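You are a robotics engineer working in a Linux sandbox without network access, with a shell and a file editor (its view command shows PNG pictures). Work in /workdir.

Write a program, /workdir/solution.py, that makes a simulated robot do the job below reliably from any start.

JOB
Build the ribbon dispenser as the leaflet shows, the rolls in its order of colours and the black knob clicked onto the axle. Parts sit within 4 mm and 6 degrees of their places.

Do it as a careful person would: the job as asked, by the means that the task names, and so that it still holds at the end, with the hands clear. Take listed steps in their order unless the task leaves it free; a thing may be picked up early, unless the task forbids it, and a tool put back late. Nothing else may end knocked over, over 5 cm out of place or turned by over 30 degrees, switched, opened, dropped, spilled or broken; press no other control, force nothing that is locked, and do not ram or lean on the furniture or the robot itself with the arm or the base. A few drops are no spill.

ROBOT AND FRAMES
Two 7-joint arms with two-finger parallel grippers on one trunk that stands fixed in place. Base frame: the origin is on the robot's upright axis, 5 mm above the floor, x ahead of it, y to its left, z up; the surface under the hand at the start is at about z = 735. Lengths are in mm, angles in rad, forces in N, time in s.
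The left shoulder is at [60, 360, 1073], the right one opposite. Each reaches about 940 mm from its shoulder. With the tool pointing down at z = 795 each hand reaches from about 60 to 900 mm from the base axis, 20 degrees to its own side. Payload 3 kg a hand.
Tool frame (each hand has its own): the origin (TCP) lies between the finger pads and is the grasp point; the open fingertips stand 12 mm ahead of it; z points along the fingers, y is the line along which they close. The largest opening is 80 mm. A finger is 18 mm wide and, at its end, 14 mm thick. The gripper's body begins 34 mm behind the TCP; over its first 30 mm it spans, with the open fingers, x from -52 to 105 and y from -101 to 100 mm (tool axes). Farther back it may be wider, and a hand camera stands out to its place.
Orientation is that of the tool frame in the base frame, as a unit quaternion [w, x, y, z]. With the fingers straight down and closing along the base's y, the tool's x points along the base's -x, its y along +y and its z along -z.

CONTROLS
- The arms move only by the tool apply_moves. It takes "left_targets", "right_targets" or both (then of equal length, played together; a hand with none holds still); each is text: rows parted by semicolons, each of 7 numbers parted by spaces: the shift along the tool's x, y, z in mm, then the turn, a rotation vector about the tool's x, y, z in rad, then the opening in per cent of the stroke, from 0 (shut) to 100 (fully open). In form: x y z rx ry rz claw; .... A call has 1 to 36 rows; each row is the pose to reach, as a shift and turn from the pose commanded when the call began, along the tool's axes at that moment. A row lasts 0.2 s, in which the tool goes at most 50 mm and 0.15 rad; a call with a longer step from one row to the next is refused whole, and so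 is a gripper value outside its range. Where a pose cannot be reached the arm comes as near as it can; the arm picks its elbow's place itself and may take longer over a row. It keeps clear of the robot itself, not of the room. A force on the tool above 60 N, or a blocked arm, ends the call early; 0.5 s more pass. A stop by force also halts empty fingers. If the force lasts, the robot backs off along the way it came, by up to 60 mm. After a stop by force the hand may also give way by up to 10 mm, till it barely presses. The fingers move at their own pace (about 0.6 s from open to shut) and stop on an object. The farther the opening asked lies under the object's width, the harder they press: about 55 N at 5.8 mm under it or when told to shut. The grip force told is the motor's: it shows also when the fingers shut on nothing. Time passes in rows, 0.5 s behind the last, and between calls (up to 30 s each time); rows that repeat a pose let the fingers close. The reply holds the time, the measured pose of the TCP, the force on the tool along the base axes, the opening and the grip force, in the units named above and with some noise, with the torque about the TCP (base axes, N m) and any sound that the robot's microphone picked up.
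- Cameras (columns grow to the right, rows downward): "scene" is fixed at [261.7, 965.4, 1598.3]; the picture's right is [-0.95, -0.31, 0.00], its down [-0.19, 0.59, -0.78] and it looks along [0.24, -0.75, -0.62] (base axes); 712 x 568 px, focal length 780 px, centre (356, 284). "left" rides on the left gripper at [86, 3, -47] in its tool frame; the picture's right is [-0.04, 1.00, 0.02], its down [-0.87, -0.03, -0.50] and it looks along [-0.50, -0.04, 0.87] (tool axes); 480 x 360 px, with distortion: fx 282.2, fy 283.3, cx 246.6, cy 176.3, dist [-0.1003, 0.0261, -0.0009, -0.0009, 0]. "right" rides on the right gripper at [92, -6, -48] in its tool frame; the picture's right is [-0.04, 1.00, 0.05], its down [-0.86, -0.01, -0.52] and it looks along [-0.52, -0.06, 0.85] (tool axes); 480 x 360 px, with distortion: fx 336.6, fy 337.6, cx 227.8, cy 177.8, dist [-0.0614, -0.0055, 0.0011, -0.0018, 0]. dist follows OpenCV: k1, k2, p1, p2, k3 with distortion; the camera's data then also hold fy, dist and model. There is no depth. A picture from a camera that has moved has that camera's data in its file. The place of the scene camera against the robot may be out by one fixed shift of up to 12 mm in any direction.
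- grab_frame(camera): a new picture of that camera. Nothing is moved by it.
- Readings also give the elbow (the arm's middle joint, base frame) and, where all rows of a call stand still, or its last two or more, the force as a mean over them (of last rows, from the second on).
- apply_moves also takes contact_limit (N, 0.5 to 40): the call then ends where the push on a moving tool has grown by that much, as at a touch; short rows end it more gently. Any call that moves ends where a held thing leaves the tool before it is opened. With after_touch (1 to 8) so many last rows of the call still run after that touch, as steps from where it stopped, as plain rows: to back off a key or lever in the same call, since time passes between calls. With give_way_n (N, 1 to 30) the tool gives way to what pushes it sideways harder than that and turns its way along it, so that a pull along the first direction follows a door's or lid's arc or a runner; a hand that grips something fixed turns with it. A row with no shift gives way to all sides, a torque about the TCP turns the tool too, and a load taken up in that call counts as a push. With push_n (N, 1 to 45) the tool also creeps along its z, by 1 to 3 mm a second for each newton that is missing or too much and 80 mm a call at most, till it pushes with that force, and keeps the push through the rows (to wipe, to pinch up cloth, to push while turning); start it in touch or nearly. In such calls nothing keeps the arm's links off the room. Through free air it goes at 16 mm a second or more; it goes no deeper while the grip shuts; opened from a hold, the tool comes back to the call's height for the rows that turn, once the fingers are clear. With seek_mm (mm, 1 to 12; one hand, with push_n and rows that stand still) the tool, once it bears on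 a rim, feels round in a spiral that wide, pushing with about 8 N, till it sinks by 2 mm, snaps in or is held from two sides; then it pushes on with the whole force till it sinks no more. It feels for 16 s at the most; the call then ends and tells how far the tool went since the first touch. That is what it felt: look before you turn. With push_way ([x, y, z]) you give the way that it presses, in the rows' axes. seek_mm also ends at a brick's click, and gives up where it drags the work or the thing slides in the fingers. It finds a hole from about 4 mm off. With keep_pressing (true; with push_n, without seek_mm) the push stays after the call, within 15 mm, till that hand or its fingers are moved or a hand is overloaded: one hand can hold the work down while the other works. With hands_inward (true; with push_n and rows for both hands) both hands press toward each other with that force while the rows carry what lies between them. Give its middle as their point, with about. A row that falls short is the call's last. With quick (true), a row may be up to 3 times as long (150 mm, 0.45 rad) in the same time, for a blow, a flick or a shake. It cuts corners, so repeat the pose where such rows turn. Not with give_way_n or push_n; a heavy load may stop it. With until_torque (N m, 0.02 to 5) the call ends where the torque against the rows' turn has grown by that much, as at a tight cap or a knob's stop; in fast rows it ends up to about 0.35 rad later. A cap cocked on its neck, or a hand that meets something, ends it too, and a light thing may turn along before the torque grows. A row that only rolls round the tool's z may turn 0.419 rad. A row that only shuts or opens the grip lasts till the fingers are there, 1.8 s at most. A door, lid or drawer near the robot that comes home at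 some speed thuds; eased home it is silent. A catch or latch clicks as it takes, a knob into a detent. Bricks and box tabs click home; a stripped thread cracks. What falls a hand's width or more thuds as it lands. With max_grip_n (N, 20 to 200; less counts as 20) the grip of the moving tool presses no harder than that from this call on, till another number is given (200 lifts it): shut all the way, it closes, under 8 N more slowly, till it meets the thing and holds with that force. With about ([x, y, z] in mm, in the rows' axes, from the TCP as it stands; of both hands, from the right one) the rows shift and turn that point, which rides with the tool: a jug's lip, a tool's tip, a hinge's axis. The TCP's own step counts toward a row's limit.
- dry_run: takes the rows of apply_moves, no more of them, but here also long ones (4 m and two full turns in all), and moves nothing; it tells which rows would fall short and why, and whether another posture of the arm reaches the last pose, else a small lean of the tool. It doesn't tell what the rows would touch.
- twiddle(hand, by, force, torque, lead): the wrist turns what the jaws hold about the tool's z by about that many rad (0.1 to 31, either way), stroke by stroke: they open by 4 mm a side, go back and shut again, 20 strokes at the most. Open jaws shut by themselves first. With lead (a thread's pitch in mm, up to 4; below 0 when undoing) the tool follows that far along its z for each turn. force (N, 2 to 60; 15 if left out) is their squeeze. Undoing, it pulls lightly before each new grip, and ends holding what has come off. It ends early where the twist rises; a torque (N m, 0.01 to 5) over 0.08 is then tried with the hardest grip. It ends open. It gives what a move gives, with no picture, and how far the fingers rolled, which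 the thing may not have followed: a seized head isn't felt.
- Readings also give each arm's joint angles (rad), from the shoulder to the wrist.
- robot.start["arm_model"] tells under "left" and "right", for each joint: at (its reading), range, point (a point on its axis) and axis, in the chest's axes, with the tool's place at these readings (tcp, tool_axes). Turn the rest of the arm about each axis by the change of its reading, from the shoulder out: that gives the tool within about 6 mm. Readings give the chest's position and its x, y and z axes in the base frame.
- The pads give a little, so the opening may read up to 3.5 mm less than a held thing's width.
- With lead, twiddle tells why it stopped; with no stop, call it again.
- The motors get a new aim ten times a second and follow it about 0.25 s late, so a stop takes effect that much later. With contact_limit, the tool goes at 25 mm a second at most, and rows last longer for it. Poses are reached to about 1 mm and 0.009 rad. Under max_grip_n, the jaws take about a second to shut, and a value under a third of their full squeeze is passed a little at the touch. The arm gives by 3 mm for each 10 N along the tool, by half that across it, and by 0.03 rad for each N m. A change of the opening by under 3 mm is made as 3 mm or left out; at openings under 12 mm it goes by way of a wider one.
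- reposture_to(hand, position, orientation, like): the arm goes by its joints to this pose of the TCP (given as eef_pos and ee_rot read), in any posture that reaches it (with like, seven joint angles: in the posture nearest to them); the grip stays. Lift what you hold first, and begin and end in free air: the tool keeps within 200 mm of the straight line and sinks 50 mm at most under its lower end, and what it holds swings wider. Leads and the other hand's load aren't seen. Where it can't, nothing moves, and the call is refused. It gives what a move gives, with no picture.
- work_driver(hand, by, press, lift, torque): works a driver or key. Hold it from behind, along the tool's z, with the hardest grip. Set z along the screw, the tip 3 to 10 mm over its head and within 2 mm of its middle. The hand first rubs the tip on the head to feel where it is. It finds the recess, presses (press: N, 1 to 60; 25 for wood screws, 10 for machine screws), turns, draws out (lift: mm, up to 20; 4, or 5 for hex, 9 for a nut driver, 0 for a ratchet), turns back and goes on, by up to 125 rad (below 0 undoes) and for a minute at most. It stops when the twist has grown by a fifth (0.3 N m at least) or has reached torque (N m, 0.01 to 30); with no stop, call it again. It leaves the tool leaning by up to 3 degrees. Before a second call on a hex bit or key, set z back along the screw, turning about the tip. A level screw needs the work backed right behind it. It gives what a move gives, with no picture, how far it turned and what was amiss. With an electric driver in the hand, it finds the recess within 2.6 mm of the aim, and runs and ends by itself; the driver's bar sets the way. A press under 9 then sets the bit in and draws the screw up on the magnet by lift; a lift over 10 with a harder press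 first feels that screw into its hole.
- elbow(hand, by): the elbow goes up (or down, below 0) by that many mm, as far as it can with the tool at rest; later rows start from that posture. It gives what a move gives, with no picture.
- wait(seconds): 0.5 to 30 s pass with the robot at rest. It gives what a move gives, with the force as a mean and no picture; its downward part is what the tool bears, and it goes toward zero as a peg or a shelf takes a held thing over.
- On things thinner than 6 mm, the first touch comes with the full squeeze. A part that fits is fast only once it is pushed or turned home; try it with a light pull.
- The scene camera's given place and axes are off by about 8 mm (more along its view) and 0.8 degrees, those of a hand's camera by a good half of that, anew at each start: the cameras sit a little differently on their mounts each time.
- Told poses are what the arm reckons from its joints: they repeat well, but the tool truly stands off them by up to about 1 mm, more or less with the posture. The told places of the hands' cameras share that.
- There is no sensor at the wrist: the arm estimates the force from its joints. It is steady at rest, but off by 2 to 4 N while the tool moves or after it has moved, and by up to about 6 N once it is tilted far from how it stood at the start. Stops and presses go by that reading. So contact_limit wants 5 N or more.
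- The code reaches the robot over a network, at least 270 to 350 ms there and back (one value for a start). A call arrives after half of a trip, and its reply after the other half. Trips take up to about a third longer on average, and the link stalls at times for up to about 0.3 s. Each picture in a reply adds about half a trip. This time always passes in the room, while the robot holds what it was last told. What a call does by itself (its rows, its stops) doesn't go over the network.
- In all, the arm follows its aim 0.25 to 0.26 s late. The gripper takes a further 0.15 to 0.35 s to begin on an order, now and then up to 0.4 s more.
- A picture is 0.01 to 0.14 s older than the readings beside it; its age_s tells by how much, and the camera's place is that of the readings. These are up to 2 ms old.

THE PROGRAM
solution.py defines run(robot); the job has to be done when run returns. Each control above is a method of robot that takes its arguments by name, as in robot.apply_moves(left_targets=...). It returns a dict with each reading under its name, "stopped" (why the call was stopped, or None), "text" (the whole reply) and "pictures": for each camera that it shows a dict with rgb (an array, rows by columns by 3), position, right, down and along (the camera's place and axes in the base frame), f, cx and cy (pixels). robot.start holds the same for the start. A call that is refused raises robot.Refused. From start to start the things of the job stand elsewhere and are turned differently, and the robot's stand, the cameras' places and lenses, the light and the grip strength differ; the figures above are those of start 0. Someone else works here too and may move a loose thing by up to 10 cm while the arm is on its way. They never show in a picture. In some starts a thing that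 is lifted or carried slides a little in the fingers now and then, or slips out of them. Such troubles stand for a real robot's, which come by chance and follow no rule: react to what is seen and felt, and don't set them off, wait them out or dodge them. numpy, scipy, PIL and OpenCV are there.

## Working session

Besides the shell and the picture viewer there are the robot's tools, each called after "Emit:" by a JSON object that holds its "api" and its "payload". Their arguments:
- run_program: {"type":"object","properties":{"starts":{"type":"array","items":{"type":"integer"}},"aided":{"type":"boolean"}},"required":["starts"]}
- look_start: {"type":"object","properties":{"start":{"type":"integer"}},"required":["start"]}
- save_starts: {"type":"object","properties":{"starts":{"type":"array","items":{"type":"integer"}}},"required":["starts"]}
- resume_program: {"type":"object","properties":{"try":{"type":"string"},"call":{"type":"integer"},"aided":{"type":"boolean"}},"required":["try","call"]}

Start 0 reads:
clock: 0.0
left_eef_pos: [484.1, 250.9, 1076.9]
left_ee_rot: [-0.001, 0.0, 1.0, 0.0]
left_wrist_force: [0.0, 0.0, 0.0]
left_ft_torque: [0.0, 0.0, 0.0]
left_grip_width: 80.0
left_gripper_force: 0.1
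left_joint angles: [0.112, -0.337, 0.131, 2.412, 0.049, 1.066, 0.213]
left_elbow: [32.0, 352.1, 1398.0]
right_eef_pos: [520.4, -193.9, 1056.3]
right_ee_rot: [0.0, 0.0, 1.0, 0.0]
right_wrist_force: [0.0, 0.0, 0.0]
right_ft_torque: [0.0, 0.0, 0.0]
right_grip_width: 80.0
right_gripper_force: 0.1
right_joint angles: [0.253, -0.155, 0.089, 2.288, 0.016, 1.009, 0.333]
right_elbow: [88.9, -345.0, 1398.2]
chest position: [0.1, 0.0, 1072.8]
chest axes: [[1.0, 0.0, 0.0], [0.0, 1.0, 0.0], [0.0, 0.0, 1.0]]
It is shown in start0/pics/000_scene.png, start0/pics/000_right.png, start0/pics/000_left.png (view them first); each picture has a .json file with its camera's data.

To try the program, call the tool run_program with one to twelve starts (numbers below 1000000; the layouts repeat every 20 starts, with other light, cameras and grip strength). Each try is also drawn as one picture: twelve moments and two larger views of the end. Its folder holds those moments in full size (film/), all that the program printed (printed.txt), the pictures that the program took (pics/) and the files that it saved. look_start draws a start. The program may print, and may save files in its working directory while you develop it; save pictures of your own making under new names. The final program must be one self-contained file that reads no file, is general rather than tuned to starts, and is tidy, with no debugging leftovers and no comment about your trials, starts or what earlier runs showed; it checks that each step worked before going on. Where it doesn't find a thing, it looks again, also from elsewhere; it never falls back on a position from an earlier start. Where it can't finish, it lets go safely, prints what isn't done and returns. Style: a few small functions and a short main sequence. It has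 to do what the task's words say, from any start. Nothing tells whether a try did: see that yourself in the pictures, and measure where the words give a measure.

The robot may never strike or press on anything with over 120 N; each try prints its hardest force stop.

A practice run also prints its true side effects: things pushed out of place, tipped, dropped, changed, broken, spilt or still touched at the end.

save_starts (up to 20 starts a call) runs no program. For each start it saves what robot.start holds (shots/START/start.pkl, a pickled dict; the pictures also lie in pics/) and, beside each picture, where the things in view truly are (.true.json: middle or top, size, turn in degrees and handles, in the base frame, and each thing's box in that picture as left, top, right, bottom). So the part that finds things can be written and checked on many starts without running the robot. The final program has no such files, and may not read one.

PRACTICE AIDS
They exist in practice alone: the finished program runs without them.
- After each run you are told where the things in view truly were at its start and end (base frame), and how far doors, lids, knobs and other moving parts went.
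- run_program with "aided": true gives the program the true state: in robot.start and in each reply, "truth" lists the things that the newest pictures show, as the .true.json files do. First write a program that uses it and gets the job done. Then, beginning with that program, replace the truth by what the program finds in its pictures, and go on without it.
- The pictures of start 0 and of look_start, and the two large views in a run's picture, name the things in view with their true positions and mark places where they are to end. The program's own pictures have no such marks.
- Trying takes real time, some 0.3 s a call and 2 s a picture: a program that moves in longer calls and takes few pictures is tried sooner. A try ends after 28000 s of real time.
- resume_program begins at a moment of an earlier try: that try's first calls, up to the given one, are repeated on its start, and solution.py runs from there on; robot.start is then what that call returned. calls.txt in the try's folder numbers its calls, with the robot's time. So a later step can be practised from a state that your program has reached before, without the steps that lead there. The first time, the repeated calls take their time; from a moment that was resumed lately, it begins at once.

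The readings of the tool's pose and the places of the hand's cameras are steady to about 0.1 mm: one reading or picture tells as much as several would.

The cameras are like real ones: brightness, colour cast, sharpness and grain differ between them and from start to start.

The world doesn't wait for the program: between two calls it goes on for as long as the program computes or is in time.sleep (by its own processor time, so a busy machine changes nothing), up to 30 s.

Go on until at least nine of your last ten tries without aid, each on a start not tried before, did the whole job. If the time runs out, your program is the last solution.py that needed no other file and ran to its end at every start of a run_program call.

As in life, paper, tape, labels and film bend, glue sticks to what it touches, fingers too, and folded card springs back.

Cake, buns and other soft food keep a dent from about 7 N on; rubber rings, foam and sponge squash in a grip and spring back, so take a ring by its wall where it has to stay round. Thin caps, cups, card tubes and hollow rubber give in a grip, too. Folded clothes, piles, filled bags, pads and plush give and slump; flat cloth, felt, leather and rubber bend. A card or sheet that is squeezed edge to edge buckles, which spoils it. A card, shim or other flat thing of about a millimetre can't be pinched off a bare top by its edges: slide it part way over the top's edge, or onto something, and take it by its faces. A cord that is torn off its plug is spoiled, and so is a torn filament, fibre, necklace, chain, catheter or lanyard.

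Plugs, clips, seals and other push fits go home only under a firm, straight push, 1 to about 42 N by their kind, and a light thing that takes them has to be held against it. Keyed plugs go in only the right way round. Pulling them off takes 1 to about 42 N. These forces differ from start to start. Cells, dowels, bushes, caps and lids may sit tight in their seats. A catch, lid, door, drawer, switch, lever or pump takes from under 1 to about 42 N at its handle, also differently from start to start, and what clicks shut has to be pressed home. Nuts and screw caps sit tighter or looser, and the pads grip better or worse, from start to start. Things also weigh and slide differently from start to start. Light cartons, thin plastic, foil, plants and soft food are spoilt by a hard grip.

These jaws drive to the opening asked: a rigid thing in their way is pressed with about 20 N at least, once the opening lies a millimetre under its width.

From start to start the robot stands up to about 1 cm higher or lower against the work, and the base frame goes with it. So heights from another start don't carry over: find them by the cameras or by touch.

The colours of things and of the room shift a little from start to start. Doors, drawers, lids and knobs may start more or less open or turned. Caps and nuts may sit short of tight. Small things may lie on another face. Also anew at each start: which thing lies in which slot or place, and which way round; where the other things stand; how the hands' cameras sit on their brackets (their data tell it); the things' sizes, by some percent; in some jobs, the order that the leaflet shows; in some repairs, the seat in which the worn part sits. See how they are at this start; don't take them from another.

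```bash
cd /workdir; ls -laR . | head -50; cat start0/pics/*.json; nproc; python3 -c "import cv2,scipy,numpy;print(cv2.__version__,scipy.__version__,numpy.__version__)"
```

```text
.:
total 16
drwxr-xr-x  4 agent agent 4096 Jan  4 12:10 .
drwxr-xr-x 22 root  root  4096 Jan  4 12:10 ..
drwxr-xr-x  2 agent agent 4096 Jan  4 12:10 pics
drwxr-xr-x  3 agent agent 4096 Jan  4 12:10 start0

./pics:
total 8
drwxr-xr-x 2 agent agent 4096 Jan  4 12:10 .
drwxr-xr-x 4 agent agent 4096 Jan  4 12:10 ..

./start0:
total 12
drwxr-xr-x 3 agent agent 4096 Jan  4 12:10 .
drwxr-xr-x 4 agent agent 4096 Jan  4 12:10 ..
drwxr-xr-x 2 agent agent 4096 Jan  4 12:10 pics

./start0/pics:
total 1120
drwxr-xr-x 2 agent agent   4096 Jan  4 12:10 .
drwxr-xr-x 3 agent agent   4096 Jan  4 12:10 ..
-rw-r--r-- 1 agent agent    276 Jan  1  1970 000_left.json
-rw-r--r-- 1 agent agent 240261 Jan  1  1970 000_left.png
-rw-r--r-- 1 agent agent    278 Jan  1  1970 000_right.json
-rw-r--r-- 1 agent agent 225383 Jan  1  1970 000_right.png
-rw-r--r-- 1 agent agent    195 Jan  1  1970 000_scene.json
-rw-r--r-- 1 agent agent 651671 Jan  1  1970 000_scene.png
{"position": [397.5, 253.3, 1122.0], "right": [0.0413, 0.999, -0.0178], "down": [0.8659, -0.0269, 0.4994], "along": [0.4984, -0.036, -0.8662], "f": 282.2, "cx": 246.6, "cy": 176.3, "fy": 283.3, "dist": [-0.1003, 0.0261, -0.0009, -0.0009, 0], "model": "radial", "age_s": 0.037}{"position": [428.6, -200.4, 1105.9], "right": [0.0431, 0.998, -0.0477], "down": [0.8544, -0.0121, 0.5196], "along": [0.5179, -0.0631, -0.8531], "f": 336.6, "cx": 227.8, "cy": 177.8, "fy": 337.6, "dist": [-0.0614, -0.0055, 0.0011, -0.0018, 0], "model": "radial", "age_s": 0.013}{"position": [261.7, 965.4, 1598.3], "right": [-0.9515, -0.3076, 0.0], "down": [-0.1907, 0.59, -0.7845], "along": [0.2413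, -0.7465, -0.6201], "f": 780.3, "cx": 356.0, "cy": 284.0, "age_s": 0.107}2
4.12.0 1.16.1 2.3.5
```

View /workdir/start0/pics/000_scene.png

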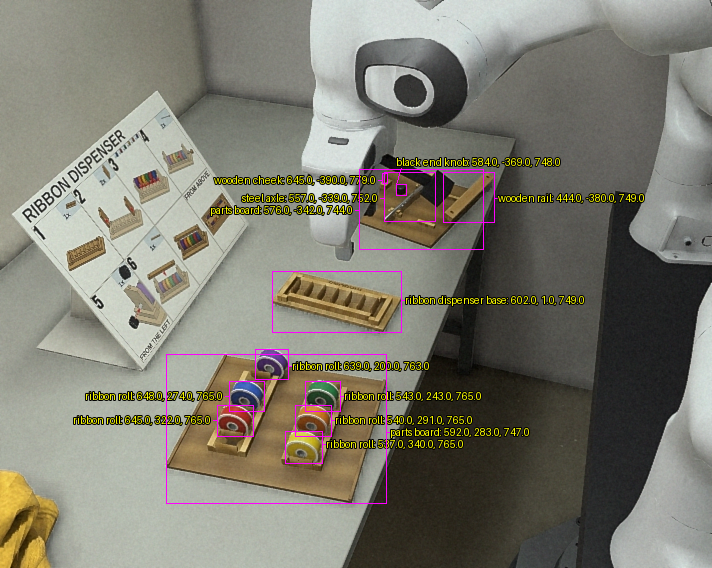

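View /workdir/start0/pics/000_right.png

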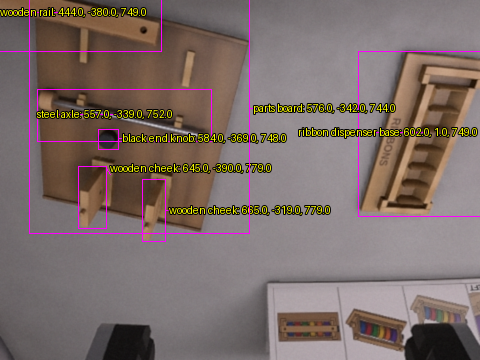

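View /workdir/start0/pics/000_left.png

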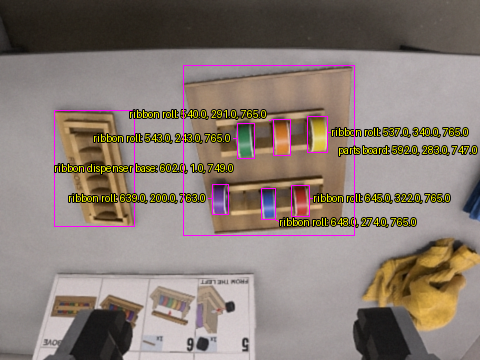

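Emit:
{"api": "save_starts", "payload": {"starts": [0,1,2,3,4,5,6,7,8,9,10,11,12,13,14,15,16,17,18,19]}}

```text
shots/0: start.pkl, pics/000_scene.true.json, pics/000_right.true.json, pics/000_left.true.json
shots/1: start.pkl, pics/000_scene.true.json, pics/000_right.true.json, pics/000_left.true.json
shots/2: start.pkl, pics/000_scene.true.json, pics/000_right.true.json, pics/000_left.true.json
shots/3: start.pkl, pics/000_scene.true.json, pics/000_right.true.json, pics/000_left.true.json
shots/4: start.pkl, pics/000_scene.true.json, pics/000_right.true.json, pics/000_left.true.json
shots/5: start.pkl, pics/000_scene.true.json, pics/000_right.true.json, pics/000_left.true.json
shots/6: start.pkl, pics/000_scene.true.json, pics/000_right.true.json, pics/000_left.true.json
shots/7: start.pkl, pics/000_scene.true.json, pics/000_right.true.json, pics/000_left.true.json
shots/8: start.pkl, pics/000_scene.true.json, pics/000_right.true.json, pics/000_left.true.json
shots/9: start.pkl, pics/000_scene.true.json, pics/000_right.true.json, pics/000_left.true.json
shots/10: start.pkl, pics/000_scene.true.json, pics/000_right.true.json, pics/000_left.true.json
shots/11: start.pkl, pics/000_scene.true.json, pics/000_right.true.json, pics/000_left.true.json
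shots/12: start.pkl, pics/000_scene.true.json, pics/000_right.true.json, pics/000_left.true.json
shots/13: start.pkl, pics/000_scene.true.json, pics/000_right.true.json, pics/000_left.true.json
shots/14: start.pkl, pics/000_scene.true.json, pics/000_right.true.json, pics/000_left.true.json
shots/15: start.pkl, pics/000_scene.true.json, pics/000_right.true.json, pics/000_left.true.json
shots/16: start.pkl, pics/000_scene.true.json, pics/000_right.true.json, pics/000_left.true.json
shots/17: start.pkl, pics/000_scene.true.json, pics/000_right.true.json, pics/000_left.true.json
shots/18: start.pkl, pics/000_scene.true.json, pics/000_right.true.json, pics/000_left.true.json
shots/19: start.pkl, pics/000_scene.true.json, pics/000_right.true.json, pics/000_left.true.json
```

Emit:
{"api": "look_start", "payload": {"start": 1}}

```text
clock: 0.0
left_eef_pos: [613.9, 270.7, 1044.8]
left_ee_rot: [0.0, 0.0, 1.0, 0.0]
left_wrist_force: [0.0, 0.0, 0.0]
left_ft_torque: [0.0, 0.0, 0.0]
left_grip_width: 80.2
left_gripper_force: 0.1
left_joint angles: [0.108, 0.065, 0.052, 2.059, -0.003, 1.019, 0.162]
left_elbow: [162.0, 345.0, 1383.1]
right_eef_pos: [538.1, -218.3, 1049.2]
right_ee_rot: [0.001, 0.002, 1.0, 0.0]
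right_wrist_force: [0.0, 0.0, 0.0]
right_ft_torque: [0.0, 0.0, 0.0]
right_grip_width: 80.2
right_gripper_force: 0.1
right_joint angles: [0.188, -0.12, 0.099, 2.269, 0.014, 0.991, 0.281]
right_elbow: [101.2, -344.1, 1396.9]
chest position: [-0.0, -0.1, 1072.9]
chest axes: [[1.0, -0.0004, 0.0], [0.0004, 1.0, 0.0], [0.0, 0.0, 1.0]]
pictures: runs/002_start1/pics/000_scene.png, runs/002_start1/pics/000_right.png, runs/002_start1/pics/000_left.png
```

```bash
cd /workdir; ls shots/0 shots/0/pics; cat shots/0/pics/*.true.json; python3 -c "
import pickle
s=pickle.load(open('shots/0/start.pkl','rb'))
for k,v in s.items():
    if k!='pictures': print(k,v)
for k,v in s['pictures'].items():
    print(k,{a:(b if a!='rgb' else b.shape) for a,b in v.items()})
"
```

```text
shots/0:
pics
start.pkl

shots/0/pics:
000_left.json
000_left.png
000_left.true.json
000_right.json
000_right.png
000_right.true.json
000_scene.json
000_scene.png
000_scene.true.json
{"time_s": 0.0, "things": [{"name": "ribbon dispenser base", "centre": [602.0, 1.0, 749.0], "size": [204.0, 89.0, 28.0], "yaw": -5.0, "tilt": 0, "foot_top_z": [735.0, 762.0], "box": [54, 110, 134, 226]}, {"name": "ribbon roll", "centre": [639.0, 200.0, 763.0], "size": [46.0, 46.0, 19.0], "yaw": 11.0, "tilt": 90, "foot_top_z": [740.0, 787.0], "box": [212, 184, 228, 214]}, {"name": "ribbon roll", "centre": [540.0, 291.0, 765.0], "size": [46.0, 46.0, 19.0], "yaw": -144.0, "tilt": 90, "foot_top_z": [742.0, 788.0], "box": [273, 119, 290, 155]}, {"name": "ribbon roll", "centre": [537.0, 340.0, 765.0], "size": [46.0, 46.0, 19.0], "yaw": -148.0, "tilt": 90, "foot_top_z": [742.0, 788.0], "box": [307, 116, 327, 152]}, {"name": "ribbon roll", "centre": [543.0, 243.0, 765.0], "size": [46.0, 46.0, 19.0], "yaw": -144.0, "tilt": 90, "foot_top_z": [742.0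, 788.0], "box": [237, 123, 254, 158]}, {"name": "ribbon roll", "centre": [645.0, 322.0, 765.0], "size": [46.0, 46.0, 19.0], "yaw": -144.0, "tilt": 90, "foot_top_z": [742.0, 788.0], "box": [291, 185, 309, 216]}, {"name": "ribbon roll", "centre": [648.0, 274.0, 765.0], "size": [46.0, 46.0, 19.0], "yaw": -148.0, "tilt": 90, "foot_top_z": [742.0, 788.0], "box": [261, 188, 275, 219]}, {"name": "wooden cheek", "centre": [665.0, -319.0, 779.0], "size": [9.0, 52.0, 77.0], "yaw": 74.0, "tilt": 0, "foot_top_z": [740.0, 817.0]}, {"name": "wooden cheek", "centre": [645.0, -390.0, 779.0], "size": [9.0, 52.0, 77.0], "yaw": 74.0, "tilt": 0, "foot_top_z": [740.0, 817.0]}, {"name": "steel axle", "centre": [557.0, -339.0, 752.0], "size": [20.0, 20.0, 195.0], "yaw": 164.0, "tilt": 90, "foot_top_z": [740.0, 764.0]}, {"name": "wooden rail", "centre": [444.0, -380.0, 749.0], "size": [186.0, 20.0, 11.0], "yaw": -106.0, "tilt": 24, "foot_top_z": [740.0, 759.0]}, {"name": "black end knob", "centre": [584.0, -369.0, 748.0], "size": [20.0, 20.0, 16.0], "yaw": -49.0, "tilt": 0, "foot_top_z": [740.0, 756.0]}, {"name": "parts board", "centre": [592.0, 283.0, 747.0], "size": [223.0, 260.0, 24.0], "yaw": -86.0, "tilt": 0, "foot_top_z": [735.0, 759.0], "box": [183, 65, 354, 235]}, {"name": "parts board", "centre": [576.0, -342.0, 744.0], "size": [223.0, 260.0, 19.0], "yaw": -106.0, "tilt": 0, "foot_top_z": [735.0, 753.0]}]}{"time_s": 0.0, "things": [{"name": "ribbon dispenser base", "centre": [602.0, 1.0, 749.0], "size": [204.0, 89.0, 28.0], "yaw": -5.0, "tilt": 0, "foot_top_z": [735.0, 762.0], "box": [358, 51, 488, 216]}, {"name": "ribbon roll", "centre": [639.0, 200.0, 763.0], "size": [46.0, 46.0, 19.0], "yaw": 11.0, "tilt": 90, "foot_top_z": [740.0, 787.0]}, {"name": "ribbon roll", "centre": [540.0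, 291.0, 765.0], "size": [46.0, 46.0, 19.0], "yaw": -144.0, "tilt": 90, "foot_top_z": [742.0, 788.0]}, {"name": "ribbon roll", "centre": [537.0, 340.0, 765.0], "size": [46.0, 46.0, 19.0], "yaw": -148.0, "tilt": 90, "foot_top_z": [742.0, 788.0]}, {"name": "ribbon roll", "centre": [543.0, 243.0, 765.0], "size": [46.0, 46.0, 19.0], "yaw": -144.0, "tilt": 90, "foot_top_z": [742.0, 788.0]}, {"name": "ribbon roll", "centre": [645.0, 322.0, 765.0], "size": [46.0, 46.0, 19.0], "yaw": -144.0, "tilt": 90, "foot_top_z": [742.0, 788.0]}, {"name": "ribbon roll", "centre": [648.0, 274.0, 765.0], "size": [46.0, 46.0, 19.0], "yaw": -148.0, "tilt": 90, "foot_top_z": [742.0, 788.0]}, {"name": "wooden cheek", "centre": [665.0, -319.0, 779.0], "size": [9.0, 52.0, 77.0], "yaw": 74.0, "tilt": 0, "foot_top_z": [740.0, 817.0], "box": [142, 179, 165, 241]}, {"name": "wooden cheek", "centre": [645.0, -390.0, 779.0], "size": [9.0, 52.0, 77.0], "yaw": 74.0, "tilt": 0, "foot_top_z": [740.0, 817.0], "box": [78, 166, 106, 228]}, {"name": "steel axle", "centre": [557.0, -339.0, 752.0], "size": [20.0, 20.0, 195.0], "yaw": 164.0, "tilt": 90, "foot_top_z": [740.0, 764.0], "box": [37, 89, 211, 141]}, {"name": "wooden rail", "centre": [444.0, -380.0, 749.0], "size": [186.0, 20.0, 11.0], "yaw": -106.0, "tilt": 24, "foot_top_z": [740.0, 759.0], "box": [-30, -21, 161, 51]}, {"name": "black end knob", "centre": [584.0, -369.0, 748.0], "size": [20.0, 20.0, 16.0], "yaw": -49.0, "tilt": 0, "foot_top_z": [740.0, 756.0], "box": [98, 129, 118, 149]}, {"name": "parts board", "centre": [592.0, 283.0, 747.0], "size": [223.0, 260.0, 24.0], "yaw": -86.0, "tilt": 0, "foot_top_z": [735.0, 759.0]}, {"name": "parts board", "centre": [576.0, -342.0, 744.0], "size": [223.0, 260.0, 19.0], "yaw": -106.0, "tilt": 0, "foot_top_z":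 [735.0, 753.0], "box": [29, -14, 249, 233]}]}{"time_s": 0.0, "things": [{"name": "ribbon dispenser base", "centre": [602.0, 1.0, 749.0], "size": [204.0, 89.0, 28.0], "yaw": -5.0, "tilt": 0, "foot_top_z": [735.0, 762.0], "box": [272, 271, 401, 332]}, {"name": "ribbon roll", "centre": [639.0, 200.0, 763.0], "size": [46.0, 46.0, 19.0], "yaw": 11.0, "tilt": 90, "foot_top_z": [740.0, 787.0], "box": [255, 349, 288, 379]}, {"name": "ribbon roll", "centre": [540.0, 291.0, 765.0], "size": [46.0, 46.0, 19.0], "yaw": -144.0, "tilt": 90, "foot_top_z": [742.0, 788.0], "box": [295, 405, 331, 436]}, {"name": "ribbon roll", "centre": [537.0, 340.0, 765.0], "size": [46.0, 46.0, 19.0], "yaw": -148.0, "tilt": 90, "foot_top_z": [742.0, 788.0], "box": [285, 431, 322, 463]}, {"name": "ribbon roll", "centre": [543.0, 243.0, 765.0], "size": [46.0, 46.0, 19.0], "yaw": -144.0, "tilt": 90, "foot_top_z": [742.0, 788.0], "box": [305, 381, 340, 411]}, {"name": "ribbon roll", "centre": [645.0, 322.0, 765.0], "size": [46.0, 46.0, 19.0], "yaw": -144.0, "tilt": 90, "foot_top_z": [742.0, 788.0], "box": [217, 405, 253, 436]}, {"name": "ribbon roll", "centre": [648.0, 274.0, 765.0], "size": [46.0, 46.0, 19.0], "yaw": -148.0, "tilt": 90, "foot_top_z": [742.0, 788.0], "box": [229, 381, 264, 411]}, {"name": "wooden cheek", "centre": [665.0, -319.0, 779.0], "size": [9.0, 52.0, 77.0], "yaw": 74.0, "tilt": 0, "foot_top_z": [740.0, 817.0]}, {"name": "wooden cheek", "centre": [645.0, -390.0, 779.0], "size": [9.0, 52.0, 77.0], "yaw": 74.0, "tilt": 0, "foot_top_z": [740.0, 817.0], "box": [382, 173, 387, 183]}, {"name": "steel axle", "centre": [557.0, -339.0, 752.0], "size": [20.0, 20.0, 195.0], "yaw": 164.0, "tilt": 90, "foot_top_z": [740.0, 764.0], "box": [384, 172, 435, 221]}, {"name": "wooden rail", "centre": [444.0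, -380.0, 749.0], "size": [186.0, 20.0, 11.0], "yaw": -106.0, "tilt": 24, "foot_top_z": [740.0, 759.0], "box": [443, 172, 494, 222]}, {"name": "black end knob", "centre": [584.0, -369.0, 748.0], "size": [20.0, 20.0, 16.0], "yaw": -49.0, "tilt": 0, "foot_top_z": [740.0, 756.0], "box": [396, 184, 406, 195]}, {"name": "parts board", "centre": [592.0, 283.0, 747.0], "size": [223.0, 260.0, 24.0], "yaw": -86.0, "tilt": 0, "foot_top_z": [735.0, 759.0], "box": [166, 354, 386, 503]}, {"name": "parts board", "centre": [576.0, -342.0, 744.0], "size": [223.0, 260.0, 19.0], "yaw": -106.0, "tilt": 0, "foot_top_z": [735.0, 753.0], "box": [359, 169, 483, 249]}]}stopped None
text clock: 0.0
left_eef_pos: [484.1, 250.9, 1076.9]
left_ee_rot: [-0.001, 0.0, 1.0, 0.0]
left_wrist_force: [0.0, 0.0, 0.0]
left_ft_torque: [0.0, 0.0, 0.0]
left_grip_width: 80.0
left_gripper_force: 0.1
left_joint angles: [0.112, -0.337, 0.131, 2.412, 0.049, 1.066, 0.213]
left_elbow: [32.0, 352.1, 1398.0]
right_eef_pos: [520.4, -193.9, 1056.3]
right_ee_rot: [0.0, 0.0, 1.0, 0.0]
right_wrist_force: [0.0, 0.0, 0.0]
right_ft_torque: [0.0, 0.0, 0.0]
right_grip_width: 80.0
right_gripper_force: 0.1
right_joint angles: [0.253, -0.155, 0.089, 2.288, 0.016, 1.009, 0.333]
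right_elbow: [88.9, -345.0, 1398.2]
chest position: [0.1, 0.0, 1072.8]
chest axes: [[1.0, 0.0, 0.0], [0.0, 1.0, 0.0], [0.0, 0.0, 1.0]]
clock 0.0
left_eef_pos [484.1, 250.9, 1076.9]
left_ee_rot [-0.001, 0.0, 1.0, 0.0]
left_wrist_force [0.0, 0.0, 0.0]
left_ft_torque [0.0, 0.0, 0.0]
left_grip_width 80.0
left_gripper_force 0.1
left_joint angles [0.112, -0.337, 0.131, 2.412, 0.049, 1.066, 0.213]
left_elbow [32.0, 352.1, 1398.0]
right_eef_pos [520.4, -193.9, 1056.3]
right_ee_rot [0.0, 0.0, 1.0, 0.0]
right_wrist_force [0.0, 0.0, 0.0]
right_ft_torque [0.0, 0.0, 0.0]
right_grip_width 80.0
right_gripper_force 0.1
right_joint angles [0.253, -0.155, 0.089, 2.288, 0.016, 1.009, 0.333]
right_elbow [88.9, -345.0, 1398.2]
chest position [0.1, 0.0, 1072.8]
chest axes [[1.0, 0.0, 0.0], [0.0, 1.0, 0.0], [0.0, 0.0, 1.0]]
arm_model {'left': {'at': [0.11222, -0.33632, 0.13125, 2.41135, 0.04957, 1.06605, 0.21241], 'range': [[-2.86234, 2.86234], [-1.72788, 1.72788], [-2.86234, 2.86234], [0.10472, 3.03687], [-2.86234, 2.86234], [-0.57596, 3.12414], [-3.64774, 2.07694]], 'point': [[60.0, 360.0, 0.0], [60.0, 360.0, 0.0], [-43.6, 371.7, 298.3], [31.9, 352.3, 325.3], [398.4, 269.2, 211.1], [398.4, 269.2, 211.1], [484.2, 250.7, 103.9]], 'axis': [[0.0, 0.0, -1.0], [0.112, 0.9937, 0.0], [0.3279, -0.037, -0.944], [0.2337, 0.9713, 0.0432], [-0.8549, 0.1841, 0.4851], [0.2105, 0.9776, -0.0001], [0.0017, -0.0002, 1.0]], 'slides': [False, False, False, False, False, False, False], 'tcp': [484.1, 250.7, 3.9], 'tool_axes': [[-1.0, -0.0003, 0.0017], [-0.0003, 1.0, 0.0002], [-0.0017, 0.0002, -1.0]]}, 'right': {'at': [0.2536, -0.15603, 0.08988, 2.28795, 0.01641, 1.00932, 0.33371], 'range': [[-2.86234, 2.86234], [-1.72788, 1.72788], [-2.86234, 2.86234], [0.10472, 3.03687], [-2.86234, 2.86234], [-0.57596, 3.12414],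 [-3.64774, 2.07694]], 'point': [[60.0, -360.0, 0.0], [60.0, -360.0, 0.0], [12.5, -372.3, 312.2], [89.2, -344.8, 324.9], [437.3, -222.7, 190.2], [437.3, -222.7, 190.2], [520.5, -193.9, 83.2]], 'axis': [[0.0, 0.0, 1.0], [-0.2509, 0.968, 0.0], [-0.1504, -0.039, 0.9879], [-0.3357, 0.9419, -0.0139], [0.7997, 0.2772, -0.5326], [-0.3275, 0.9448, -0.0001], [-0.0002, -0.0002, -1.0]], 'slides': [False, False, False, False, False, False, False], 'tcp': [520.5, -193.9, -16.8], 'tool_axes': [[-1.0, 0.0001, 0.0002], [0.0001, 1.0, -0.0002], [-0.0002, -0.0002, -1.0]]}}
scene {'position': array([ 261.7,  965.4, 1598.3]), 'right': array([-0.9515, -0.3076,  0.    ]), 'down': array([-0.1907,  0.59  , -0.7845]), 'along': array([ 0.2413, -0.7465, -0.6201]), 'f': 780.3, 'cx': 356.0, 'cy': 284.0, 'age_s': 0.107, 'rgb': (568, 712, 3)}
right {'position': array([ 428.6, -200.4, 1105.9]), 'right': array([ 0.0431,  0.998 , -0.0477]), 'down': array([ 0.8544, -0.0121,  0.5196]), 'along': array([ 0.5179, -0.0631, -0.8531]), 'f': 336.6, 'cx': 227.8, 'cy': 177.8, 'fy': 337.6, 'dist': array([-0.0614, -0.0055,  0.0011, -0.0018,  0.    ]), 'model': 'radial', 'age_s': 0.013, 'rgb': (360, 480, 3)}
left {'position': array([ 397.5,  253.3, 1122. ]), 'right': array([ 0.0413,  0.999 , -0.0178]), 'down': array([ 0.8659, -0.0269,  0.4994]), 'along': array([ 0.4984, -0.036 , -0.8662]), 'f': 282.2, 'cx': 246.6, 'cy': 176.3, 'fy': 283.3, 'dist': array([-0.1003,  0.0261, -0.0009, -0.0009,  0.    ]), 'model': 'radial', 'age_s': 0.037, 'rgb': (360, 480, 3)}
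```

View /workdir/runs/002_start1/pics/000_scene.png

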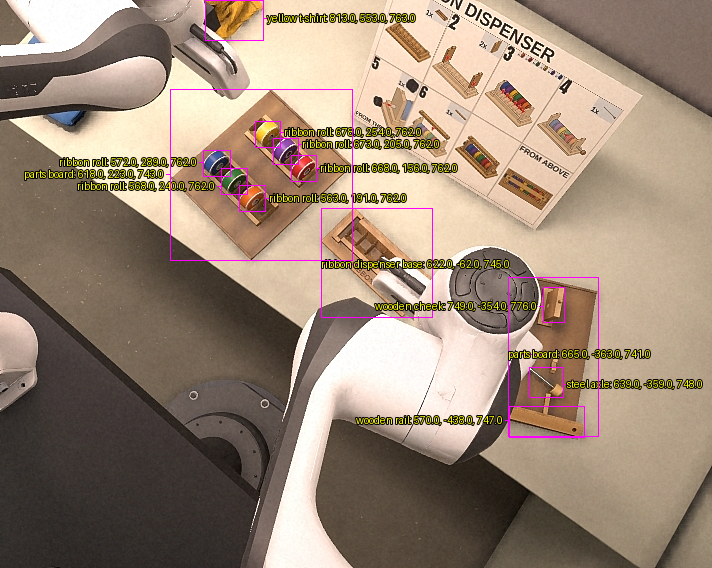

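```bash
cd /workdir; mkdir -p dev; cat > dev/tab.py <<'E'
import json,pickle,numpy as np
for s in range(20):
    T=json.load(open(f'shots/{s}/pics/000_scene.true.json'))['things']
    st=pickle.load(open(f'shots/{s}/start.pkl','rb'))
    print('---',s,st['left_eef_pos'],st['right_eef_pos'],st['pictures']['scene']['position'],[ (st['pictures'][k]['f'],st['pictures'][k]['rgb'].shape) for k in ('scene','left','right')])
    for t in T:
        print('   ',t['name'][:14].ljust(14),t['centre'],t['size'],t['yaw'],t['tilt'],t['foot_top_z'],{k:v for k,v in t.items() if k not in('name','centre','size','yaw','tilt','foot_top_z','box')})
E
python3 dev/tab.py | sed 's/\.0//g; s/ {}//' | head -150
```

```text
--- 0 [484.1, 250.9, 1076.9] [520.4, -193.9, 1056.3] [ 261.7  965.4 1598.3] [(780.3, (568, 712, 3)), (282.2, (360, 480, 3)), (336.6, (360, 480, 3))]
    ribbon dispens [602, 1, 749] [204, 89, 28] -5 0 [735, 762]
    ribbon roll    [639, 200, 763] [46, 46, 19] 11 90 [740, 787]
    ribbon roll    [540, 291, 765] [46, 46, 19] -144 90 [742, 788]
    ribbon roll    [537, 340, 765] [46, 46, 19] -148 90 [742, 788]
    ribbon roll    [543, 243, 765] [46, 46, 19] -144 90 [742, 788]
    ribbon roll    [645, 322, 765] [46, 46, 19] -144 90 [742, 788]
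    ribbon roll    [648, 274, 765] [46, 46, 19] -148 90 [742, 788]
    wooden cheek   [665, -319, 779] [9, 52, 77] 74 0 [740, 817]
    wooden cheek   [645, -390, 779] [9, 52, 77] 74 0 [740, 817]
    steel axle     [557, -339, 752] [20, 20, 195] 164 90 [740, 764]
    wooden rail    [444, -380, 749] [186, 20, 11] -106 24 [740, 759]
    black end knob [584, -369, 748] [20, 20, 16] -49 0 [740, 756]
    parts board    [592, 283, 747] [223, 260, 24] -86 0 [735, 759]
    parts board    [576, -342, 744] [223, 260, 19] -106 0 [735, 753]
--- 1 [613.9, 270.7, 1044.8] [538.1, -218.3, 1049.2] [ 410.7 -181.2 1767.4] [(557.4, (568, 712, 3)), (267.2, (360, 480, 3)), (296.3, (360, 480, 3))]
    ribbon dispens [622, -62, 745] [208, 91, 28] -94 0 [731, 759]
    ribbon roll    [572, 289, 762] [47, 47, 19] -6 90 [739, 786]
    ribbon roll    [673, 205, 762] [47, 47, 19] -6 90 [739, 786]
    ribbon roll    [678, 254, 762] [47, 47, 19] -6 90 [739, 786]
    ribbon roll    [568, 240, 762] [47, 47, 19] -6 90 [739, 786]
    ribbon roll    [668, 156, 762] [47, 47, 19] -6 90 [739, 786]
    ribbon roll    [563, 191, 762] [47, 47, 19] -6 90 [739, 786]
    wooden cheek   [713, -307, 776] [9, 53, 78] 116 0 [737, 815]
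    wooden cheek   [749, -354, 776] [9, 53, 78] 116 0 [737, 815]
    steel axle     [639, -359, 748] [21, 21, 198] -176 89 [735, 761]
    wooden rail    [570, -438, 747] [189, 21, 11] 115 27 [737, 756]
    black end knob [584, -241, 739] [21, 21, 16] -9 0 [731, 747]
    parts board    [618, 223, 743] [227, 264, 25] -96 0 [731, 756]
    parts board    [665, -363, 741] [227, 264, 19] -64 0 [731, 750]Traceback (most recent call last):
  File "/workdir/dev/tab.py", line 7, in <module>
    print('   ',t['name'][:14].ljust(14),t['centre'],t['size'],t['yaw'],t['tilt'],t['foot_top_z'],{k:v for k,v in t.items() if k not in('name','centre','size','yaw','tilt','foot_top_z','box')})
                                                     ~^^^^^^^^
KeyError: 'size'
```

```bash
cd /workdir; cat > dev/mont.py <<'E'
import pickle,numpy as np,cv2
for cam,sc,nc in (('scene',0.55,5),('left',0.8,5),('right',0.8,5)):
    ims=[]
    for s in range(20):
        st=pickle.load(open(f'shots/{s}/start.pkl','rb'))
        im=st['pictures'][cam]['rgb'][...,::-1]
        im=cv2.resize(im,(392,312) if cam=='scene' else (384,288),interpolation=cv2.INTER_AREA)
        cv2.putText(im,str(s),(5,20),0,0.7,(0,255,255),2)
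        ims.append(im)
    cv2.imwrite(f'dev/m_{cam}.png',np.vstack([np.hstack(ims[i:i+nc]) for i in range(0,20,nc)]))
E
python3 dev/mont.py
```

```text
(no output)
```

View /workdir/dev/m_scene.png

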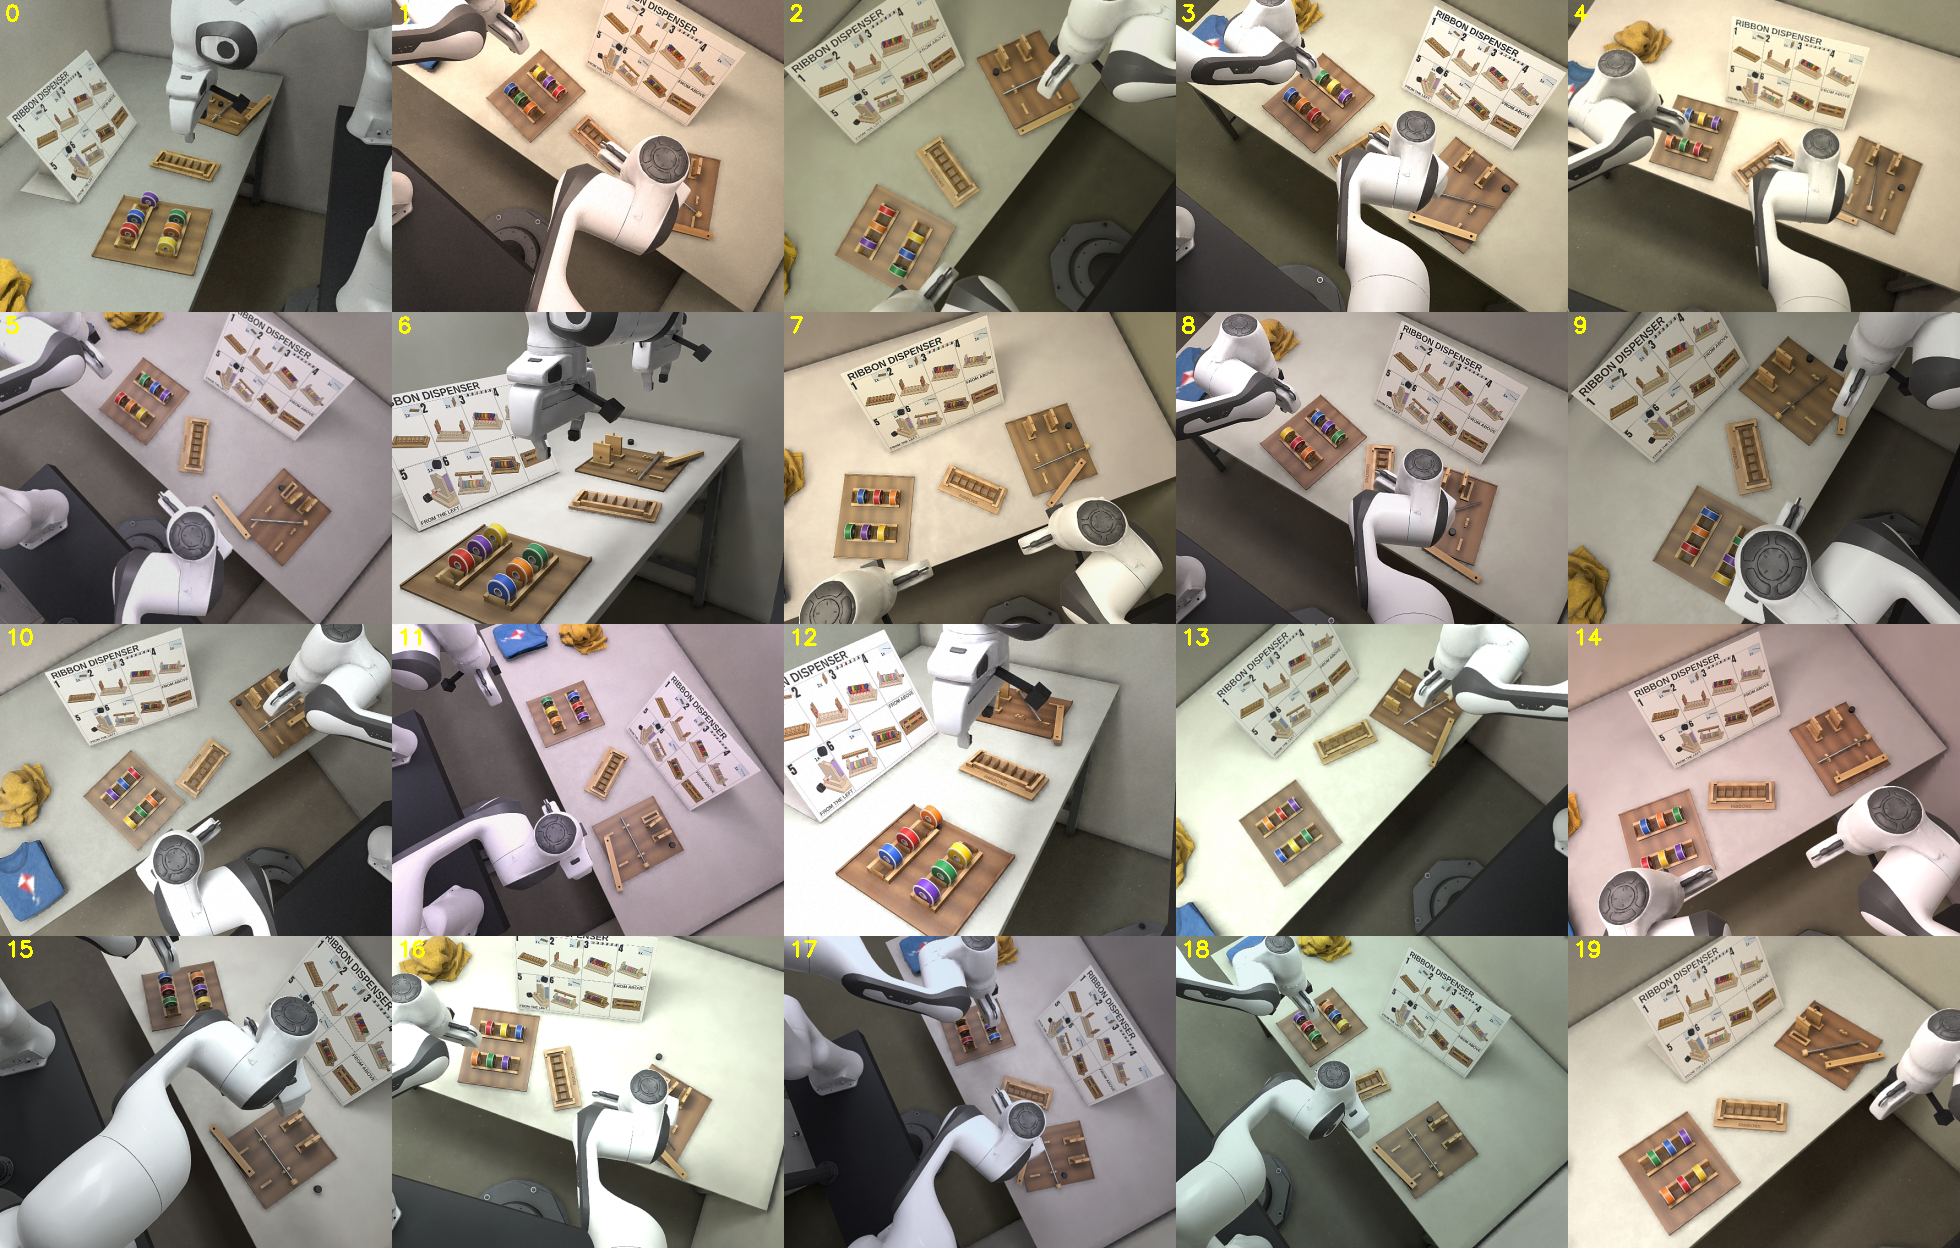

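```bash
cd /workdir; cat > dev/tab.py <<'E'
import json,pickle,numpy as np,sys
def things(s):
    out=[]
    for c in ('scene','left','right'):
        for t in json.load(open(f'shots/{s}/pics/000_{c}.true.json'))['things']:
            t.pop('box',None)
            if t not in out: out.append(t)
    return out
if __name__=='__main__':
  for nm in ('ribbon dispenser base','steel axle','wooden rail','black end knob','wooden cheek','parts board'):
    print('==',nm)
    for s in range(20):
        print(s,' | '.join(f"{t['centre']} {t['size'] if nm[0] in 'rs' else ''} {t['yaw']} {t['tilt']} {t['foot_top_z'] if nm!='parts board' else ''}" for t in things(s) if t['name']==nm))
  print({t['name'] for s in range(20) for t in things(s)})
E
python3 dev/tab.py | sed 's/\.0//g; s/,//g'
```

```text
== ribbon dispenser base
0 [602 1 749] [204 89 28] -5 0 [735 762]
1 [622 -62 745] [208 91 28] -94 0 [731 759]
2 [712 165 763] [211 92 29] 166 0 [749 778]
3 [608 47 746] [226 98 31] -18 0 [731 761]
4 [724 -75 763] [203 89 28] -33 0 [749 777]
5 [599 157 753] [210 92 29] -142 0 [739 767]
6 [537 -13 751] [208 91 28] 9 0 [736 765]
7 [701 -54 756] [206 90 28] -137 0 [742 770]
8 [658 66 762] [212 92 29] -150 0 [747 776]
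9 [727 -8 746] [221 96 30] 129 0 [731 761]
10 [675 -32 749] [215 94 29] 105 0 [734 763]
11 [756 -157 760] [212 93 29] -147 0 [746 775]
12 [572 -11 747] [208 91 28] 168 0 [733 761]
13 [774 -12 758] [203 89 28] -106 0 [744 772]
14 [778 -52 757] [220 96 30] -117 0 [742 772]
15 [657 -37 763] [206 90 28] -77 0 [749 777]
16 [599 -78 745] [206 90 28] 27 0 [731 759]
17 [670 -72 746] [208 91 28] 136 0 [732 760]
18 [688 -116 746] [218 95 30] -15 0 [731 761]
19 [756 185 760] [208 91 28] -131 0 [746 774]
== steel axle
0 [557 -339 752] [20 20 195] 164 90 [740 764]
1 [639 -359 748] [21 21 198] -176 89 [735 761]
2 [699 -220 767] [21 21 201] 156 90 [754 780]
3 [655 -283 745] [23 23 215] 9 92 [728 761]
4 [783 -425 762] [20 20 194] 81 92 [747 777]
5 [615 -251 755] [21 21 200] -136 90 [743 768]
6 [544 -263 749] [21 21 198] 169 92 [734 765]
7 [683 -359 754] [21 21 197] 167 92 [739 770]
8 [681 -188 760] [21 21 202] 39 92 [745 776]
9 [667 -246 750] [22 22 211] -23 90 [736 764]
10 [651 -381 752] [21 21 205] 177 90 [739 765]
11 [712 -438 764] [21 21 203] 178 90 [751 777]
12 [608 -344 749] [21 21 198] -142 90 [737 762]
13 [667 -296 756] [20 20 194] 156 92 [741 772]
14 [757 -434 761] [22 22 210] -180 90 [748 774]
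15 [597 -316 767] [21 21 196] -172 90 [754 779]
16 [537 -413 744] [21 21 197] -57 92 [728 759]
17 [619 -350 749] [21 21 199] 172 90 [737 762]
18 [716 -441 750] [22 22 208] 175 90 [737 763]
19 [789 -155 762] [21 21 198] -21 90 [750 775]
== wooden rail
0 [444 -380 749]  -106 24 [740 759]
1 [570 -438 747]  115 27 [737 756]
2 [588 -152 755]  67 0 [749 761]
3 [547 -285 750]  107 2 [740 760]
4 [646 -315 755]  -92 0 [749 760]
5 [508 -119 752]  83 5 [739 766]
6 [474 -358 752]  72 9 [736 768]
7 [601 -334 757]  -61 8 [744 771]
8 [547 -265 760]  91 12 [747 772]
9 [542 -284 747]  -73 0 [741 753]
10 [598 -473 750]  86 15 [734 765]
11 [606 -471 763]  75 1 [755 771]
12 [499 -279 748]  100 0 [742 754]
13 [553 -248 759]  114 0 [753 764]
14 [670 -447 762]  88 0 [756 768]
15 [491 -247 766]  -77 10 [757 775]
16 [445 -452 749]  58 4 [737 761]
17 [538 -299 749]  -132 2 [740 758]
18 [604 -415 747]  96 9 [737 758]
19 [712 -177 763]  -113 2 [754 772]
== black end knob
0 [584 -369 748]  -49 0 [740 756]
1 [584 -241 739]  -9 0 [731 747]
2 [806 -173 763]  -153 0 [755 771]
3 [767 -377 745]  12 0 [737 754]
4 [796 -509 763]  -79 0 [755 770]
5 [711 -177 753]  59 0 [745 761]
6 [674 -425 744]  -69 0 [736 752]
7 [771 -429 755]  15 0 [747 763]
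8 [625 -223 761]  167 0 [753 769]
9 [701 -374 746]  -96 0 [737 754]
10 [785 -290 748]  -9 0 [740 756]
11 [832 -518 760]  48 0 [751 768]
12 [748 -172 741]  -34 0 [733 749]
13 [774 -396 752]  -82 0 [744 760]
14 [877 -546 756]  -16 0 [748 765]
15 [662 -454 757]  121 0 [749 765]
16 [753 -363 739]  118 0 [731 747]
17 [645 -419 745]  -85 0 [737 753]
18 [811 -368 745]  25 0 [737 754]
19 [934 -210 759]  44 0 [751 767]
== wooden cheek
0 [665 -319 779]  74 0 [740 817] | [645 -390 779]  74 0 [740 817]
1 [713 -307 776]  116 0 [737 815] | [749 -354 776]  116 0 [737 815]
2 [813 -214 795]  66 0 [755 834] | [782 -284 795]  66 0 [755 834]
3 [764 -224 779]  86 0 [737 822] | [758 -306 779]  86 0 [737 822]
4 [870 -396 793]  83 0 [755 832] | [861 -470 793]  83 0 [755 832]
5 [704 -226 784]  85 0 [745 824] | [723 -279 784]  92 0 [745 824]
6 [673 -210 781]  90 0 [742 821] | [673 -285 781]  89 0 [742 821]
7 [809 -302 786]  86 0 [747 825] | [804 -376 786]  86 0 [747 825]
8 [750 -119 793]  103 0 [753 833] | [775 -170 793]  107 0 [753 833]
9 [784 -239 779]  77 0 [737 821] | [765 -317 779]  77 0 [737 821]
10 [757 -335 780]  87 0 [740 821] | [753 -413 780]  87 0 [740 821]
11 [807 -415 792]  99 0 [751 832] | [813 -468 792]  88 0 [751 832]
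12 [711 -288 778]  87 0 [739 817] | [707 -364 778]  87 0 [739 817]
13 [758 -213 788]  103 0 [749 826] | [775 -284 788]  103 0 [749 826]
14 [862 -380 789]  91 0 [748 831] | [862 -460 789]  91 0 [748 831]
15 [689 -253 794]  98 0 [755 832] | [698 -327 794]  97 0 [755 832]
16 [644 -419 775]  61 0 [736 814] | [636 -467 775]  74 0 [736 814]
17 [737 -315 777]  74 0 [737 816] | [717 -388 777]  -105 0 [737 816]
18 [825 -397 778]  85 0 [737 819] | [818 -476 778]  85 0 [737 819]
19 [892 -114 791]  100 0 [751 830] | [899 -166 791]  106 0 [751 830]
== parts board
0 [592 283 747]  -86 0  | [576 -342 744]  -106 0 
1 [618 223 743]  -96 0  | [665 -363 741]  -64 0 
2 [691 412 761]  -77 0  | [719 -225 759]  -114 0 
3 [660 282 744]  -96 0  | [673 -269 741]  -94 0 
4 [744 181 761]  -88 0  | [786 -432 758]  -97 0 
5 [585 415 751]  -83 0 
6 [616 315 749]  -88 0  | [593 -256 746]  -91 0 
7 [743 260 754]  -115 0  | [726 -343 751]  -94 0 
8 [640 314 760]  -101 0  | [681 -184 757]  -77 0 
9 [689 -268 741]  -103 0  | [681 260 744]  -91 0 
10 [672 -379 744]  -93 0  | [737 228 747]  -82 0 
11 [732 -436 755]  -92 0  | [731 161 758]  -95 0 
12 [615 304 745]  -101 0  | [628 -331 742]  -93 0 
13 [692 -276 753]  -77 0 
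14 [756 226 755]  -97 0 
15 [588 297 761]  -104 0  | [616 -310 758]  -82 0 
16 [639 148 743]  -83 0  | [567 -417 740]  -106 0 
17 [611 254 744]  -97 0  | [647 -339 741]  -106 0 
18 [735 189 744]  -91 0  | [737 -440 741]  -95 0 
19 [814 -161 755]  -74 0 
{'yellow t-shirt' 'folded blue t-shirt' 'leaflet' 'ribbon dispenser base' 'steel axle' 'parts board' 'black end knob' 'wooden rail' 'ribbon roll' 'wooden cheek'}
```

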